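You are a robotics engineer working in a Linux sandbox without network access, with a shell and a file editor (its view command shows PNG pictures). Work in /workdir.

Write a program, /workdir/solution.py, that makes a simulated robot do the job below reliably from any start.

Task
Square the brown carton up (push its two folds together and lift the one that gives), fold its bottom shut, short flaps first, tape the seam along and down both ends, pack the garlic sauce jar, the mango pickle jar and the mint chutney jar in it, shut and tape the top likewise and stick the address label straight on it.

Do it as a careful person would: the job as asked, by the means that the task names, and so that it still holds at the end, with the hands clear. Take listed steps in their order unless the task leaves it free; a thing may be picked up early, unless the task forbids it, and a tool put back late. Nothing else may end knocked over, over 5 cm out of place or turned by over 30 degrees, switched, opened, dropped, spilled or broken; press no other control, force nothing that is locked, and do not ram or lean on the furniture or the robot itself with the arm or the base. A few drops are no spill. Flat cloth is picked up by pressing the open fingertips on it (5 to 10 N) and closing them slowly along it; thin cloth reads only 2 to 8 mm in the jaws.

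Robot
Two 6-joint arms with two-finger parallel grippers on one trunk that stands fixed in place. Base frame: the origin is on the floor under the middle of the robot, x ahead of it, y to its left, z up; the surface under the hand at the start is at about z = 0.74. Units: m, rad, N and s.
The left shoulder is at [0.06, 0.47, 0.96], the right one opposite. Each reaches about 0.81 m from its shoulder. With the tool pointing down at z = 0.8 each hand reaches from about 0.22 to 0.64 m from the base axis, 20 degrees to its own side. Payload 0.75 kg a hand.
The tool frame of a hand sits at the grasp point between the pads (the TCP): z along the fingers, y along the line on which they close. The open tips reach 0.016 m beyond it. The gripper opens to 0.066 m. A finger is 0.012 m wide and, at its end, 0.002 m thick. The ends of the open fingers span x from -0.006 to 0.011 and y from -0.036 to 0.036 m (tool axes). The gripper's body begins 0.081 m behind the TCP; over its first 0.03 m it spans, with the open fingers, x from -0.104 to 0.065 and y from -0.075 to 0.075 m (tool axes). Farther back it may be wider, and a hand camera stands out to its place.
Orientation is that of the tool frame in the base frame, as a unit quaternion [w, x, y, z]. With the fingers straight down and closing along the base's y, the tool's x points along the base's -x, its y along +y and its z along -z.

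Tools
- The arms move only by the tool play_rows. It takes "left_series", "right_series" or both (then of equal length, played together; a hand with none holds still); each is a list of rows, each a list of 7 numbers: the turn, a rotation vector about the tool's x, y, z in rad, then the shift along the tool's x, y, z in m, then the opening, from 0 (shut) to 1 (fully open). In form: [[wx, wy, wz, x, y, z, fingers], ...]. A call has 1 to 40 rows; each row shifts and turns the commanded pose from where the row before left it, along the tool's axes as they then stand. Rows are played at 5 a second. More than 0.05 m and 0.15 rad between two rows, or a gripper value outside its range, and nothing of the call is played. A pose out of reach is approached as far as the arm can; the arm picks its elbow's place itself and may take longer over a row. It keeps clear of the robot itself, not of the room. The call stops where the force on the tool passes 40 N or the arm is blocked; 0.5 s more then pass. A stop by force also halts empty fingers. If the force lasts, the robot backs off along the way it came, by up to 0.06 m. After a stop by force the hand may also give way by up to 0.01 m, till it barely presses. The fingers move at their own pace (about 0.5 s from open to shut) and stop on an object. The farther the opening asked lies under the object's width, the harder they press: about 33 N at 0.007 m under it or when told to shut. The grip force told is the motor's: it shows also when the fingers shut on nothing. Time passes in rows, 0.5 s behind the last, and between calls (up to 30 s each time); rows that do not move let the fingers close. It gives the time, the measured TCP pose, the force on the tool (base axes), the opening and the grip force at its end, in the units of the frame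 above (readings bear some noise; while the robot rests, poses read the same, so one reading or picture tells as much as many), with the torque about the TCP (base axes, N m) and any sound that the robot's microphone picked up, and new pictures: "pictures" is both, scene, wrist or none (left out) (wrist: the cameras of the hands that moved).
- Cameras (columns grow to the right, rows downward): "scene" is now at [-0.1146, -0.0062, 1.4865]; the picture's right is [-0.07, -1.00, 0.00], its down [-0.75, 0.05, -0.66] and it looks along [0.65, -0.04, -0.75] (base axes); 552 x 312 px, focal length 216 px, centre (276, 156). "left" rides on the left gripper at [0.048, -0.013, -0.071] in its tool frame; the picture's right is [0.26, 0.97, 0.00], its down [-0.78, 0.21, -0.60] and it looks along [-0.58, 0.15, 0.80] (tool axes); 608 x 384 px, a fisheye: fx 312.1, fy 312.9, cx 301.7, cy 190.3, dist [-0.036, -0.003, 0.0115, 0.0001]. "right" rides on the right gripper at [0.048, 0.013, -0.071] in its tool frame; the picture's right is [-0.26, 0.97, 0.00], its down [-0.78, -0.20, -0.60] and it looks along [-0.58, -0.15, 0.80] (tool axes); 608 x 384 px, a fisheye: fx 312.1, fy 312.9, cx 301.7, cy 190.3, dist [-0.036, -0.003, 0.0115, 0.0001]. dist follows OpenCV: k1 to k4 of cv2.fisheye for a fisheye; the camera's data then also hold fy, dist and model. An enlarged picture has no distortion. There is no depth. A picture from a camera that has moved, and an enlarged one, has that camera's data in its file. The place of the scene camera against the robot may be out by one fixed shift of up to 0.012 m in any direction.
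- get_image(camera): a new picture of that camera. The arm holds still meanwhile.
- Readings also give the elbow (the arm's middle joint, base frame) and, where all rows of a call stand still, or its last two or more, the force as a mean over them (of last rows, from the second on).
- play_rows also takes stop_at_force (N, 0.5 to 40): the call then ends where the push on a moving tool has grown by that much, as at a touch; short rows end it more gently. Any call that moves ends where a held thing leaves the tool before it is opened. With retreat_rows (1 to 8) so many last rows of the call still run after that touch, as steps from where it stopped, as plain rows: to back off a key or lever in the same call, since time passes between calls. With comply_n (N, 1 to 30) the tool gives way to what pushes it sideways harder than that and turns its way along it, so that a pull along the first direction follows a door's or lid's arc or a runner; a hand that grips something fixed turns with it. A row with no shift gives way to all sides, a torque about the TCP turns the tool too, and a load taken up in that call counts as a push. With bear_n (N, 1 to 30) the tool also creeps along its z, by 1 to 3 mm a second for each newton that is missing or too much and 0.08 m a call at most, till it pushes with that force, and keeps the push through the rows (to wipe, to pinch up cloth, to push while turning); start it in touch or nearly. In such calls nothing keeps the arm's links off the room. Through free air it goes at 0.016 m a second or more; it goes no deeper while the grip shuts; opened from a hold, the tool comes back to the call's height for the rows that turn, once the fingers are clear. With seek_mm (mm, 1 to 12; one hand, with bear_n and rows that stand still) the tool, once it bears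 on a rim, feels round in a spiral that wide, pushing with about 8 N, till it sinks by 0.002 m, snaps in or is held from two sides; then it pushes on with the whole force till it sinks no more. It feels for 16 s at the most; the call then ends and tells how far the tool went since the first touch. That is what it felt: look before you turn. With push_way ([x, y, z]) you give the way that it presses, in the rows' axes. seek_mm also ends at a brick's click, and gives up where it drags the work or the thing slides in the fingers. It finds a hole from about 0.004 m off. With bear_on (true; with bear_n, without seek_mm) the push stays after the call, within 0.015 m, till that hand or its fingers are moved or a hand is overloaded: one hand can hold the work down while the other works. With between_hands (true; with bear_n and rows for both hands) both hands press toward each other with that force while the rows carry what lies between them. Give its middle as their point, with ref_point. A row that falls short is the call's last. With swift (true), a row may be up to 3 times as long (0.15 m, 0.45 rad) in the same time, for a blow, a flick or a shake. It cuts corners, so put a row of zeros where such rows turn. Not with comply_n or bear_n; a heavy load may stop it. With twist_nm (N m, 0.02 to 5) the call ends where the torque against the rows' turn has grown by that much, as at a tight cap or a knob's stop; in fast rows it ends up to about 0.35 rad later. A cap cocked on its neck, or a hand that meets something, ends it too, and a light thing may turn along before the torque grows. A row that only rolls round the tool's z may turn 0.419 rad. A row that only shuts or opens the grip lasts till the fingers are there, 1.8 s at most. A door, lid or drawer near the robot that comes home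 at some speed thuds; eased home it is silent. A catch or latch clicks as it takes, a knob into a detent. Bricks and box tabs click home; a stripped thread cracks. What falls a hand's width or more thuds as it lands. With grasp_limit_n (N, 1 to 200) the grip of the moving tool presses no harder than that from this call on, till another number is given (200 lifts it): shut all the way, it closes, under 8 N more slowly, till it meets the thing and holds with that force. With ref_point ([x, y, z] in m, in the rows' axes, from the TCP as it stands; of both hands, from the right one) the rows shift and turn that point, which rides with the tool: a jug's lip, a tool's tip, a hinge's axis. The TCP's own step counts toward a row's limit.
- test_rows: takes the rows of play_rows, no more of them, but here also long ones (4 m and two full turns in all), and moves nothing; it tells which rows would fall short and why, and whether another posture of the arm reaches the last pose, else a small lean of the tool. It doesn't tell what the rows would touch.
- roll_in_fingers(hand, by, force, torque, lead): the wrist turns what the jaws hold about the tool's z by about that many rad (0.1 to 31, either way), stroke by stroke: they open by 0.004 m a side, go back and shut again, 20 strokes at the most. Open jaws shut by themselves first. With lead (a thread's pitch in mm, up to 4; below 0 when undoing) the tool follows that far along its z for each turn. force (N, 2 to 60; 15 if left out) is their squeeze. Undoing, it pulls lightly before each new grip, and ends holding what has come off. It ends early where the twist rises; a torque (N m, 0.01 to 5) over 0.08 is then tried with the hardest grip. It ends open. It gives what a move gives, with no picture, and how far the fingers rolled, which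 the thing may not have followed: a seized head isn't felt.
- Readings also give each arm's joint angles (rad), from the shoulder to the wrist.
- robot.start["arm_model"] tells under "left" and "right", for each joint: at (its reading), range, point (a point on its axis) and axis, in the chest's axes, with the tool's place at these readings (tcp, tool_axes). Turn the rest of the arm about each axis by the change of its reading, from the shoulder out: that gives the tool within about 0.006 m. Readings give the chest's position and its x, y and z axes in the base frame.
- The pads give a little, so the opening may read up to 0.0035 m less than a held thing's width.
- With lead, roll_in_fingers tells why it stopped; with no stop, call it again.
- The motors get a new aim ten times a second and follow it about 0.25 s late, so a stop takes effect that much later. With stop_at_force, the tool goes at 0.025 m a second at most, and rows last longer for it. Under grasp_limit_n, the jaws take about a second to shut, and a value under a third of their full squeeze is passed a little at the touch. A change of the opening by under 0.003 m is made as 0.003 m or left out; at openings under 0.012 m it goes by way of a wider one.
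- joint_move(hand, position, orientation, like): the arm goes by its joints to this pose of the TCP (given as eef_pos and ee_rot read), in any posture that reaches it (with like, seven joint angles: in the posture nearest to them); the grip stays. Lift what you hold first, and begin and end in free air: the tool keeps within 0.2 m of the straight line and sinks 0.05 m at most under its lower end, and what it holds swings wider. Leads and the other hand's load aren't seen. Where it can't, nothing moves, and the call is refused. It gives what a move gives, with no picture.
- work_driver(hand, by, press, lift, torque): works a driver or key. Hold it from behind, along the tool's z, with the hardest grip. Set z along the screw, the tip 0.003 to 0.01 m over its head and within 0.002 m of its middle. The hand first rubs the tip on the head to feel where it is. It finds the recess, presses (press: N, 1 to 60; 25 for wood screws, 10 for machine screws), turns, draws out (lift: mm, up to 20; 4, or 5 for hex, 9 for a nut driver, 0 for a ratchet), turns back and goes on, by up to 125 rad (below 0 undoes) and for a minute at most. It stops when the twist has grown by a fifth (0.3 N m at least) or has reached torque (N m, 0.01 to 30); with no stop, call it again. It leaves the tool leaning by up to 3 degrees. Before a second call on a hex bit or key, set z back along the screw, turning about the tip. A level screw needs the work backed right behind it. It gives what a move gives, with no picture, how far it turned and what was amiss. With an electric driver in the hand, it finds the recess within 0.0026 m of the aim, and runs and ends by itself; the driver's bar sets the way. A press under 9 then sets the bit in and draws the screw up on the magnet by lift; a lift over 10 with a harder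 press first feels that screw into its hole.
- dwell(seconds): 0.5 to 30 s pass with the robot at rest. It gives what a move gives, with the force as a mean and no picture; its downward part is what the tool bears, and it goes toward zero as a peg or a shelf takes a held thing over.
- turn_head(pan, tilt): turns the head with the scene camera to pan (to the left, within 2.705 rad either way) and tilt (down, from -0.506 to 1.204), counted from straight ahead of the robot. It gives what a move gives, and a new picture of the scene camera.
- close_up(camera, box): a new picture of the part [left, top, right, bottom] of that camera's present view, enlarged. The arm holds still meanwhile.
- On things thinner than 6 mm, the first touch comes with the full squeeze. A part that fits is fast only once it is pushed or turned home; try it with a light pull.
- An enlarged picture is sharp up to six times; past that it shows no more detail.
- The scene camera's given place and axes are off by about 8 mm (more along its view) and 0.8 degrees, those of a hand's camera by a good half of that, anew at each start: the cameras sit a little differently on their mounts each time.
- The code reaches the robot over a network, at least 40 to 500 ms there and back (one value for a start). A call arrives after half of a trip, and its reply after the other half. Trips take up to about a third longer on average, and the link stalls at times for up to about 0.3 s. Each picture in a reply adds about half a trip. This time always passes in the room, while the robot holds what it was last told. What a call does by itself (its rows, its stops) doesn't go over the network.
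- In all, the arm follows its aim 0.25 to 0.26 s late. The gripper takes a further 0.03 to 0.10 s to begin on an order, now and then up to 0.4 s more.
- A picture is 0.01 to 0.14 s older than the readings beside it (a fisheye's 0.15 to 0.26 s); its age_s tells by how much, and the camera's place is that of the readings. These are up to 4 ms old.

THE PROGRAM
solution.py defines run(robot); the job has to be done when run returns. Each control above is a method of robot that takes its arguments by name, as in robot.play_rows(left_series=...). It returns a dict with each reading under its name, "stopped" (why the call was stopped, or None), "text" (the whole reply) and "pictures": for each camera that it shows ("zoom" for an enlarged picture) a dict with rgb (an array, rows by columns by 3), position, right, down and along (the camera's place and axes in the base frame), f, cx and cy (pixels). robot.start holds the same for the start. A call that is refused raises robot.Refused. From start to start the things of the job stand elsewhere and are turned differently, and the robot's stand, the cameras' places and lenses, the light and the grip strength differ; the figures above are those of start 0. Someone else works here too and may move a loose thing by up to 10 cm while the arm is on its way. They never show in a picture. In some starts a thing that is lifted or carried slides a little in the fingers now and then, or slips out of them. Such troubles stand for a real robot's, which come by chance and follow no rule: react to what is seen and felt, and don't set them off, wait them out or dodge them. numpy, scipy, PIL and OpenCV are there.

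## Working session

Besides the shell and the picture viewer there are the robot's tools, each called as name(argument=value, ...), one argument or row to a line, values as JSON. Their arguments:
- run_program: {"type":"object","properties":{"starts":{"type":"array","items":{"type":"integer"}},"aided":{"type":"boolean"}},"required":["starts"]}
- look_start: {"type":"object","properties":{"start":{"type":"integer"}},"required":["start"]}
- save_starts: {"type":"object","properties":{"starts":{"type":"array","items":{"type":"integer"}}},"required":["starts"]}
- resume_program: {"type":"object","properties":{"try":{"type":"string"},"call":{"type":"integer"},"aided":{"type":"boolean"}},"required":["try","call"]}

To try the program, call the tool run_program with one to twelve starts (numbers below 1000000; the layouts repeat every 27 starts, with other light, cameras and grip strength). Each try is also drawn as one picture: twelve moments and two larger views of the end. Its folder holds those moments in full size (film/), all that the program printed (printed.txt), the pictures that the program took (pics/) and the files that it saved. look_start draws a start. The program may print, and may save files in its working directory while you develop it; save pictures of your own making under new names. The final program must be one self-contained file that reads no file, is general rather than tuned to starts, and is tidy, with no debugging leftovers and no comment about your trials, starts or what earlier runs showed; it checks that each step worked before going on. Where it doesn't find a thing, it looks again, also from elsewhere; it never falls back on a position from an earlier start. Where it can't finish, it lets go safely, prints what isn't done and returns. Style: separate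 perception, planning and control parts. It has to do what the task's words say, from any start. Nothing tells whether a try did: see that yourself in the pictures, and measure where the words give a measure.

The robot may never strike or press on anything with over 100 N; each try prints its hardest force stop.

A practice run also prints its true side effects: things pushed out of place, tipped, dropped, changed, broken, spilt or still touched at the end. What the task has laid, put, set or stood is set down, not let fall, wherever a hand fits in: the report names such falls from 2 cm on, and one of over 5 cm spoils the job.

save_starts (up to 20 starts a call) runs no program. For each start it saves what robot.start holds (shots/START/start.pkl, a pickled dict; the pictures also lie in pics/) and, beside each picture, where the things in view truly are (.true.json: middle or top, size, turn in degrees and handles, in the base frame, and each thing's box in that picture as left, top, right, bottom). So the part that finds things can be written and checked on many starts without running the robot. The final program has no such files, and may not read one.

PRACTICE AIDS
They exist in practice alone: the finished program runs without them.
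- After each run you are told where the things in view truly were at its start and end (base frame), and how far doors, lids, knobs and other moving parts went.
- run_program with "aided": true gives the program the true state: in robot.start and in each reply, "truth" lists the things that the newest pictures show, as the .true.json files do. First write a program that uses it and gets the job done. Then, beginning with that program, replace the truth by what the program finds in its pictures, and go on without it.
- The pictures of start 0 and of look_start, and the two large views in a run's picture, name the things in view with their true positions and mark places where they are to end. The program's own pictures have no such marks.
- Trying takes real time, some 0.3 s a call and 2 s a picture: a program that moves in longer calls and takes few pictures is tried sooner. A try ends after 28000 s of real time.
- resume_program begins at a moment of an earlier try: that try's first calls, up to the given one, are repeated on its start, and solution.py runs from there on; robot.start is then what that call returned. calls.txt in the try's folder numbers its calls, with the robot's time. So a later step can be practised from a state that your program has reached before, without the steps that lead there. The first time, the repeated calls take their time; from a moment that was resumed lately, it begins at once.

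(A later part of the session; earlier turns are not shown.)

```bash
        self.press("right", press.poses[7], 8.0)
        arms.move(right=press.poses[8], speed=0.06)
        self.home()
        table.confirm_label(lay.note)


def run(robot):
    Job(robot).run()
E
python3 - <<'E'
from ed import *
sub('a_geometry.py','''

# ======================================================================
# Arm model''','''

def alike(A, B, times=1.0):
    """Whether two poses are within a centimetre and a tenth of a radian of each other, or so many times that."""
    distance, angle = apart(A, B)
    return distance < 0.01 * times and angle < 0.1 * times


# ======================================================================
# Arm model''')
sub('d_plan.py','''    FIRST, TACKED, CROSSED, OVER = 2, 12, 19, 23
''','''    FIRST, TACKED, CROSSED, OVER = 2, 12, 19, 23
    CELLS = (2, 3, 4, *range(8, 19), 23, 26, 27)
''')
sub('d_plan.py','''def plan_packing(carton, blocks):
    """For each of three spots in the carton, the right hand's way down to it. Near the ends, the jar is tipped to make room for the hand."""''','''def plan_packing(carton, blocks, spot=None, held_at=None):
    """The right hand's ways down to three spots in the carton, or to one of them. Near the ends, the jar is tipped to make room for the hand."""''')
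sub('d_plan.py','''    for x, y, side in ((0.0, 0.034, -1), (0.05, 0.033, 1), (-0.05, 0.033, 1)):''','''    for i, (x, y, side) in enumerate(((0.0, 0.034, -1), (0.05, 0.033, 1), (-0.05, 0.033, 1))):''')
sub('d_plan.py','''        for turn, slant, tip in itertools.product((20, 25, 30) if x else (-20, -10, 0, 10, 20), (16, 20, 24), (6, 10) if x else (0,)):
''','''        slants = () if spot not in (i, None) else (held_at,) if held_at else (16, 20, 24)
        for turn, slant, tip in itertools.product((20, 25, 30) if x else (-20, -10, 0, 10, 20), slants, (6, 10) if x else (0,)):
''')
sub('d_plan.py','    if len(ways) < 3:','    if len(ways) < (3 if spot is None else 1):')
sub('g_job.py','slant = plan_packing(table.carton, table.blocks())[len(table.packed)].note[0]','slant = plan_packing(table.carton, table.blocks(), len(table.packed))[0].note[0]')
sub('g_job.py','lambda: [plan_packing(table.carton, table.blocks(), slant, len(table.packed))[-1]])','lambda: plan_packing(table.carton, table.blocks(), len(table.packed), slant))')
sub('g_job.py','self.gun_place = self.gauge = None','self.gun_place = self.gauge = self.jar_slant = self.label_flip = None')
cut('f_table.py','    def carton_is_still(self):',None,'''    def view_of_carton(self, carton=None, camera="scene", more=0.0):
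        carton = carton or self.carton
        return self.eyes.look(camera, carton.middle(), 1.35 * np.linalg.norm(carton.block().half) + more)

    def carton_is_still(self):
        """Whether what the hands leave to be seen of the carton is where it was."""
        carton, share = fit_carton(self.view_of_carton(), self.carton, 0.008)
        return share > 0.25 and alike(carton.K, self.carton.K)

    def confirm_label(self, place):
        """See that the label lies straight at this place on the carton."""
        seen = LABEL_LOOK.find(self.eyes.look("scene", place[:3, 3], 0.2), place, 0.04, 21)
        if seen is None or not alike(seen, pose(seen[:3, 3], place[:3, :3]), 1.4):
            raise Trouble("the label is not seen to lie straight on the carton")
''')
sub('f_table.py','''            half = 1.25 * float(np.linalg.norm(self.carton.block().half))
            view = self.eyes.look(camera, self.carton.middle(), half + 1.8 * max(reach - 0.05, 0))
''','''            view = self.view_of_carton(None, camera, 1.8 * max(reach - 0.05, 0))
''')
sub('f_table.py','view = self.eyes.look(camera, found[0].middle(), half)','view = self.view_of_carton(found[0])')
E
cat > /workdir/build.py <<'E'
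"""build.py [final]: concatenates src/*.py into build/sol.py; with 'final' also into solution.py"""
import glob,re,sys,os
parts=[re.sub(r'(?m)^from [a-z]_\w+ import \*\n','',open(f).read()).strip('\n') for f in sorted(glob.glob('/workdir/src/*.py'),key=lambda f:{'b':'f2'}.get(os.path.basename(f)[0],os.path.basename(f)[0]+'1'))]
text='\n\n\n'.join(parts)+'\n'
os.makedirs('/workdir/build',exist_ok=True);open('/workdir/build/sol.py','w').write(text)
if 'final' in sys.argv:open('/workdir/solution.py','w').write(text)
print(len(text.split('\n')),'lines')
E
cd /workdir && python3 build.py && python3 -c "import sys;sys.path.insert(0,'build');import sol" && python3 -m pyflakes build/sol.py 2>&1 | head
```

```text
2546 lines
python3.13: No module named pyflakes
```

```bash
cd /workdir; wc -l src/*.py; ls; cat build.py
```

```text
   204 src/a_geometry.py
   252 src/b_control.py
   133 src/c_space.py
   714 src/d_plan.py
   483 src/e_see.py
   195 src/f_table.py
   565 src/g_job.py
  2546 total
__pycache__
build
build.py
dev.py
fake.py
film.sh
last.sh
lib.py
mont.py
pics
runs
shots
solution.py
src
start0
tmp
"""build.py [final]: concatenates src/*.py into build/sol.py; with 'final' also into solution.py"""
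import glob,re,sys,os
parts=[re.sub(r'(?m)^from [a-z]_\w+ import \*\n','',open(f).read()).strip('\n') for f in sorted(glob.glob('/workdir/src/*.py'),key=lambda f:{'b':'f2'}.get(os.path.basename(f)[0],os.path.basename(f)[0]+'1'))]
text='\n\n\n'.join(parts)+'\n'
os.makedirs('/workdir/build',exist_ok=True);open('/workdir/build/sol.py','w').write(text)
if 'final' in sys.argv:open('/workdir/solution.py','w').write(text)
print(len(text.split('\n')),'lines')
```

```bash
cd /workdir; cat src/a_geometry.py src/b_control.py
```

```text
import functools
import itertools
import re

import cv2
import numpy as np
from scipy.optimize import least_squares
from scipy.spatial.transform import Rotation

# ======================================================================
# Geometry
# ======================================================================

X, Y, Z = np.eye(3)
CORNERS = np.array(list(itertools.product((-1, 1), repeat=3)), float)
HANDS = ("left", "right")
OTHER = {"left": "right", "right": "left"}


class Trouble(Exception):
    """A step could not be done."""


class Halted(Trouble):
    """The arms were stopped on their way."""


class Slipped(Halted):
    """A hand has lost what it held."""


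def unit(v):
    v = np.asarray(v, float)
    return v / np.linalg.norm(v)


def level(v):
    """The horizontal unit vector under v."""
    return unit([v[0], v[1], 0.0])


def rot(axis, degrees):
    return Rotation.from_rotvec(unit(axis) * np.radians(degrees)).as_matrix()


def rot_exp(v):
    return Rotation.from_rotvec(np.asarray(v, float)).as_matrix()


def rot_log(R):
    return Rotation.from_matrix(R).as_rotvec()


def heading(degrees):
    return rot(Z, degrees) @ X


def yaw_of(v):
    return float(np.degrees(np.arctan2(v[1], v[0])))


def pose(p, R):
    T = np.eye(4)
    T[:3, :3], T[:3, 3] = R, p
    return T


def axes(z, y=None, x=None):
    """Tool axes with the fingers along z, and y or x as near as can be to the one given."""
    z = unit(z)
    if y is None:
        y = np.cross(z, x)
    y = np.asarray(y, float)
    y = unit(y - z * (y @ z))
    return np.column_stack([np.cross(y, z), y, z])


def lean(toward, degrees):
    """A finger direction that points down and, by this angle, toward a level direction."""
    t = np.radians(degrees)
    return np.asarray(toward) * np.sin(t) - Z * np.cos(t)


def put(spot, point, R):
    """The tool pose with axes R that brings a spot of the tool to a point of the room."""
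    return pose(np.asarray(point) - R @ np.asarray(spot, float), R)


def apply(T, p):
    return np.asarray(p, float) @ T[:3, :3].T + T[:3, 3]


def shifted(T, d):
    return pose(T[:3, 3] + d, T[:3, :3])


def turned(T, R, about):
    return pose(about + R @ (T[:3, 3] - about), R @ T[:3, :3])


def blend(A, B, t):
    turn = rot_log(A[:3, :3].T @ B[:3, :3])
    return pose(A[:3, 3] + (B[:3, 3] - A[:3, 3]) * t, A[:3, :3] @ rot_exp(turn * t))


def apart(A, B):
    """Distance and angle between two poses."""
    return np.linalg.norm(B[:3, 3] - A[:3, 3]), np.linalg.norm(rot_log(A[:3, :3].T @ B[:3, :3]))


def alike(A, B, times=1.0):
    """Whether two poses are within a centimetre and a tenth of a radian of each other, or so many times that."""
    distance, angle = apart(A, B)
    return distance < 0.01 * times and angle < 0.1 * times


# ======================================================================
# Arm model
# ======================================================================

SHOULDER = {"left": np.array([0.06, 0.47, 0.96]), "right": np.array([0.06, -0.47, 0.96])}
MIRROR = {"left": -1.0, "right": 1.0}
UPPER_ARM, FOREARM, HAND_LENGTH, ELBOW_SET = 0.3059, 0.300, 0.1997, np.arctan2(0.06, 0.3)
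JOINT_LOW = np.array([-3.054, -1.815, 0.035, -3.054, -1.8326, -3.054])
JOINT_HIGH = np.array([3.054, 1.2217, 3.106, 3.054, 2.199, 3.054])
JOINT_STIFFNESS = np.array([300.0, 350.0, 380.0, 90.0, 90.0, 15.0])
JAW = 0.066
TIP = 0.016


def _rz(a):
    c, s = np.cos(a), np.sin(a)
    return np.array([[c, -s, 0], [s, c, 0], [0, 0, 1]])


def _ry(a):
    c, s = np.cos(a), np.sin(a)
    return np.array([[c, 0, s], [0, 1, 0], [-s, 0, c]])


def links(hand, q):
    """Elbow, wrist and tool pose at the joint angles q."""
    m = MIRROR[hand]
    waist = _rz(m * q[0])
    elbow = SHOULDER[hand] + waist @ _ry(q[1] + ELBOW_SET)[:, 2] * UPPER_ARM
    fore = waist @ _ry(q[1] + q[2])
    wrist = elbow + fore[:, 2] * FOREARM
    R = fore @ _rz(m * q[3]) @ _ry(q[4]) @ _rz(m * q[5])
    return elbow, wrist, pose(wrist + R[:, 2] * HAND_LENGTH, R)


def forward(hand, q):
    return links(hand, q)[2]


def postures(hand, T):
    """The joint angles that reach a pose: wrist bent forward first, then backward."""
    m = MIRROR[hand]
    d = T[:3, 3] - T[:3, 2] * HAND_LENGTH - SHOULDER[hand]
    reach = np.linalg.norm(d)
    if not 0.12 < reach < UPPER_ARM + FOREARM - 0.002:
        return []
    waist, pitch = np.arctan2(d[1], d[0]), np.arctan2(np.hypot(d[0], d[1]), d[2])
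    upper = pitch - np.arccos((UPPER_ARM**2 + reach**2 - FOREARM**2) / (2 * UPPER_ARM * reach))
    fore = pitch + np.arccos((FOREARM**2 + reach**2 - UPPER_ARM**2) / (2 * FOREARM * reach))
    M = (_rz(waist) @ _ry(fore)).T @ T[:3, :3]
    return [np.array([m * waist, upper - ELBOW_SET, fore - upper + ELBOW_SET,
                      m * np.arctan2(s * M[1, 2], s * M[0, 2]), s * np.arccos(np.clip(M[2, 2], -1, 1)),
                      m * np.arctan2(s * M[2, 1], -s * M[2, 0])]) for s in (1, -1)]


def inverse(hand, T, near):
    """The joint angles for a pose that follow on from the angles near, or None."""
    found = postures(hand, T)
    for q in found:
        q[[3, 5]] += 2 * np.pi * np.round((near - q)[[3, 5]] / (2 * np.pi))
    return min(found, key=lambda q: np.abs(q - near).sum(), default=None)


def within_limits(q, margin=0.09):
    return q is not None and (q > JOINT_LOW + margin).all() and (q < JOINT_HIGH - margin).all()


def joint_lag(hand, q):
    """How far the soft joints rest from their command: the sag, and half the friction band."""
    m = MIRROR[hand]
    elbow, wrist, T = links(hand, q)
    out = _rz(m * q[0])[:, 0]
    upper, fore, tool = (elbow - SHOULDER[hand]) @ out, (wrist - elbow) @ out, T[:3, 2] @ out
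    frame = _rz(m * q[0]) @ _ry(q[1] + q[2])
    weight = np.cross(T[:3, 2], -Z)
    sag = [0.0, 2 + 66 * upper + 42 * fore + 4 * tool, 4.0,
           6 * m * weight @ frame[:, 2], 6 * weight @ (frame @ _rz(m * q[3]))[:, 1], 0.0]
    band = [3.0, 10.4 + 28 * upper + 15.7 * fore, 7.5, 3.3, 4.6, 3.4]
    return np.array(sag) * 1e-3, np.array(band) * 1e-3


def jacobian(hand, q, spot=(0, 0, 0)):
    """How a spot of the tool shifts (first three rows) and the tool turns with each joint."""
    T, columns = forward(hand, q), []
    for d in np.eye(6) * 1e-5:
        U = forward(hand, q + d)
        columns.append(np.r_[apply(U, spot) - apply(T, spot), rot_log(U[:3, :3] @ T[:3, :3].T)])
    return np.column_stack(columns) / 1e-5
from a_geometry import *

# ======================================================================
# Control
# ======================================================================

ROW_SHIFT, ROW_TURN, ROWS_PER_CALL = 0.049, 0.147, 40


def read_pose(reading, hand):
    w, x, y, z = reading[hand + "_ee_rot"]
    return pose(reading[hand + "_eef_pos"], Rotation.from_quat([x, y, z, w]).as_matrix())


class Arm:
    """What one arm has been told, where it is meant to be, its joints' zero errors and the state of their friction."""

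    def __init__(self, hand):
        self.hand = hand
        self.command = None
        self.aim = None
        self.way = np.zeros(6)
        self.trim = np.zeros(6)
        self.zero = np.zeros(6)
        self.opening = 1.0
        self.hold(None)

    def hold(self, name, load=None, burden=None):
        """Note what the hand holds, the balls that fill it, and its weight with the spot where that acts."""
        self.holds, self.load, self.burden = name, load, burden

    def command_for(self, q):
        """The pose to command so that the joints come to rest at q."""
        self.way = np.clip(self.way + (q - self.aim) / 0.002, -1, 1)
        self.aim = q
        sag, band = joint_lag(self.hand, q)
        if self.burden:
            weight, spot = self.burden
            sag -= weight * jacobian(self.hand, q, spot)[2] / JOINT_STIFFNESS
        wanted = q - self.zero - sag + self.way * band - self.trim
        return forward(self.hand, np.clip(wanted, JOINT_LOW + 0.005, JOINT_HIGH - 0.005))


class Arms:
    """Moves both arms along joint paths and makes up for their sag and friction."""

    def __init__(self, robot):
        self.robot = robot
        self.reading = robot.start
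        self.arm = {h: Arm(h) for h in HANDS}
        self.heard = []
        for h in HANDS:
            self.arm[h].opening = min(1.0, self.gap(h) / JAW)
            self.anchor(h)

    # ---- readings

    def take(self, reply):
        if "left_eef_pos" in reply:
            self.reading = reply
        for sounds in re.findall(r"heard: (.*)", reply["text"]):
            self.heard += sounds.split(", ")
        return reply

    def read_joints(self, hand):
        return np.array(self.reading[hand + "_joint angles"])[[0, 1, 3, 4, 5, 6]]

    def joints(self, hand):
        return self.read_joints(hand) + self.arm[hand].zero

    def pose(self, hand):
        return forward(hand, self.joints(hand))

    def set_zero(self, hand, zero):
        arm = self.arm[hand]
        arm.aim, arm.zero = arm.aim + zero - arm.zero, zero

    def spot(self, hand, spot):
        return apply(self.pose(hand), spot)

    def aim(self, hand):
        return forward(hand, self.arm[hand].aim)

    def miss(self, hand):
        """From where the tool is meant to be to where it is."""
        return self.pose(hand)[:3, 3] - self.aim(hand)[:3, 3]

    def held(self):
        return [arm.holds for arm in self.arm.values()]

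    def gap(self, hand):
        return self.reading[hand + "_finger_gap"]

    # ---- motion

    def anchor(self, hand):
        """Make the arm's commanded pose known again by sending it to where it is."""
        arm, T, q = self.arm[hand], read_pose(self.reading, hand), self.read_joints(hand)
        x, y, z, w = Rotation.from_matrix(T[:3, :3]).as_quat()
        try:
            self.take(self.robot.joint_move(hand=hand, position=T[:3, 3].tolist(), orientation=[w, x, y, z], like=np.insert(q, 2, 0.0).tolist()))
        except self.robot.Refused:
            pass
        arm.command, arm.aim, arm.way = T, self.joints(hand), np.zeros(6)

    def play(self, paths, **options):
        """Play lists of (joint angles, opening), one for each moving hand."""
        rows, steps_of_rows = {h: [] for h in paths}, []
        for i in range(max(map(len, paths.values()))):
            steps = {h: path[min(i, len(path) - 1)] for h, path in paths.items()}
            goals = {h: self.arm[h].command_for(q) for h, (q, _) in steps.items()}
            spans = [apart(self.arm[h].command, T) for h, T in goals.items()]
            parts = int(max(max(d / ROW_SHIFT, a / ROW_TURN) for d, a in spans)) + 1
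            steps_of_rows += [i] * parts
            for h, goal in goals.items():
                arm = self.arm[h]
                arm.opening = float(np.clip(steps[h][1], 0, 1))
                for k in range(parts):
                    T = blend(arm.command, goal, 1 / (parts - k))
                    D = np.linalg.inv(arm.command) @ T
                    rows[h].append([*rot_log(D[:3, :3]).tolist(), *D[:3, 3].tolist(), arm.opening])
                    arm.command = T
        for i in range(0, len(steps_of_rows), ROWS_PER_CALL):
            series = {h + "_series": r[i:i + ROWS_PER_CALL] for h, r in rows.items()}
            reply = self.take(self.robot.play_rows(**series, **options))
            if reply["stopped"] or "out of reach" in reply["text"]:
                row = self._judge_stop(reply["stopped"] or "a pose was out of reach", paths)
                step = steps_of_rows[min(i + row, len(steps_of_rows) - 1)]
                return self.play({h: path[min(step, len(path) - 1):] for h, path in paths.items()}, **options)

    def _judge_stop(self, reason, hands):
        """The row to go on from, if it is only that something has left fingers which were not meant to hold it."""
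        for h in hands:
            self.anchor(h)
        row = re.search(r"row (\d+)", reason)
        if not row or "left the tool" not in reason:
            raise Halted(reason.split(";")[0])
        for h in hands:
            if self.arm[h].holds and OTHER[h] + " hand" not in reason:
                lost = self.arm[h].holds
                self.arm[h].hold(None)
                raise Slipped(f"the {lost} has slipped out of the {h} hand")
        return int(row[1])

    def solve(self, hand, poses):
        """The joint path through these poses from the arm's present aim."""
        q, path = self.arm[hand].aim, []
        for T in poses:
            q = inverse(hand, T, q)
            if not within_limits(q, 0.0):
                raise Trouble(f"the {hand} hand cannot reach {T[:3, 3].round(3)}")
            path.append(q)
        return path

    def bearing(self, hand, poses, forces, spot=(0, 0, TIP)):
        """The poses to lead the soft arm through so that a spot of the tool, stopped at the poses given, presses with these forces."""
        forces = np.broadcast_to(forces, (len(poses), 3))
        return [forward(hand, q + force @ jacobian(hand, q, spot)[:3] / JOINT_STIFFNESS) for q, force in zip(self.solve(hand, poses), forces)]

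    def follow(self, left=None, right=None, grips=None, **options):
        """Lead the hands through lists of poses, a row for each; grips holds an opening or a list of them."""
        paths = {}
        for h, poses in zip(HANDS, (left, right)):
            grip = (grips or {}).get(h)
            if poses is None and grip is None:
                continue
            qs = self.solve(h, poses) if poses is not None else [self.arm[h].aim]
            grip = self.arm[h].opening if grip is None else grip
            paths[h] = list(zip(qs, np.broadcast_to(grip, len(qs))))
        self.play(paths, **options)

    def move(self, left=None, right=None, speed=0.2, grips=None, **options):
        """Move the hands along straight lines, so that they arrive together."""
        goals = {h: [T] for h, T in zip(HANDS, (left, right)) if T is not None}
        self.trace(**goals, speed=speed, grips=grips, **options)

    def trace(self, left=None, right=None, speed=0.2, grips=None, **options):
        """Lead the hands through lists of poses of equal length, on straight lines between them; grips may hold such lists too."""
        ways = {h: [self.aim(h)] + list(poses) for h, poses in zip(HANDS, (left, right)) if poses is not None}
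        lines, marks = {h: [] for h in ways}, [0]
        for i in range(len(next(iter(ways.values()))) - 1):
            spans = [apart(w[i], w[i + 1]) for w in ways.values()]
            n = int(max(max(d * 5 / speed, a / 0.13) for d, a in spans)) + 1
            for h, w in ways.items():
                lines[h] += [blend(w[i], w[i + 1], (k + 1) / n) for k in range(n)]
            marks.append(marks[-1] + n)
        grips = {h: g if np.isscalar(g) else np.interp(np.arange(marks[-1]) + 1, marks, [self.arm[h].opening, *g])
                 for h, g in (grips or {}).items()}
        self.follow(**lines, grips=grips, **options)

    def swing(self, left=None, right=None, grips=None):
        """Move the arms by their joints, through lists of joint angles."""
        paths = {}
        for h, stops in zip(HANDS, (left, right)):
            if stops is None:
                continue
            q, path = self.arm[h].aim, []
            self.arm[h].trim = np.zeros(6)
            for goal in stops:
                samples = [forward(h, q + (goal - q) * t) for t in np.linspace(0, 1, 11)]
                pace = max(max(d / 0.04, a / 0.13) for d, a in map(apart, samples, samples[1:])) * 10
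                n = int(max(pace, np.abs(goal - q).max() / 0.2)) + 1
                path += [q + (goal - q) * (i + 1) / n for i in range(n)]
                q = goal
            paths[h] = [(q, (grips or {}).get(h, self.arm[h].opening)) for q in path]
        self.play(paths)

    def grip(self, left=None, right=None, **options):
        wanted = {h: g for h, g in zip(HANDS, (left, right)) if g is not None}
        self.play({h: [(self.arm[h].aim, g)] for h, g in wanted.items()}, **options)

    def settle(self, hand, back=0.01 * Z, within=0.0015, along=None, tries=4):
        """Bring a hand in free air to its aim: learn what it misses by, draw back and come again."""
        arm, goal = self.arm[hand], self.aim(hand)
        for _ in range(tries):
            miss = self.miss(hand)
            if (np.linalg.norm(miss) if along is None else abs(miss @ along)) < within:
                return True
            arm.trim += 0.7 * (self.joints(hand) - arm.aim)
            self.follow(**{hand: [shifted(goal, back * k) for k in (1, 0.4, 0)]})
        return False

    def insist(self, goals, ways, most=0.02, rounds=2):
        """Lead hands that work against something past their goals, along these ways, by as much as they have stayed behind."""
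        lead = dict.fromkeys(goals, 0.0)
        for _ in range(rounds):
            for h, T in goals.items():
                lead[h] = float(np.clip(lead[h] + (T[:3, 3] - self.pose(h)[:3, 3]) @ ways[h], 0, most))
            self.move(**{h: shifted(T, lead[h] * ways[h]) for h, T in goals.items()}, speed=0.05)
        return lead

    def grasp(self, hand, name, least, most, load=None, burden=None):
        """Shut the fingers on a thing whose width lies between these bounds."""
        opening = self.arm[hand].opening
        self.grip(**{hand: 0.0})
        if not least <= self.gap(hand) <= most:
            self.grip(**{hand: opening})
            raise Trouble(f"the {hand} hand has missed the {name}")
        self.arm[hand].hold(name, load, burden)

    def release(self, hand, opening):
        self.arm[hand].hold(None)
        self.grip(**{hand: opening})

    def dwell(self, seconds):
        self.take(self.robot.dwell(seconds=seconds))

    def rest(self, *hands):
        """Let hands stay where they are, held by their joints' friction and pressing on nothing."""
        for h in hands:
            self.arm[h].aim, self.arm[h].way = self.joints(h), np.zeros(6)
        self.play({h: [(self.arm[h].aim, self.arm[h].opening)] for h in hands})
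```

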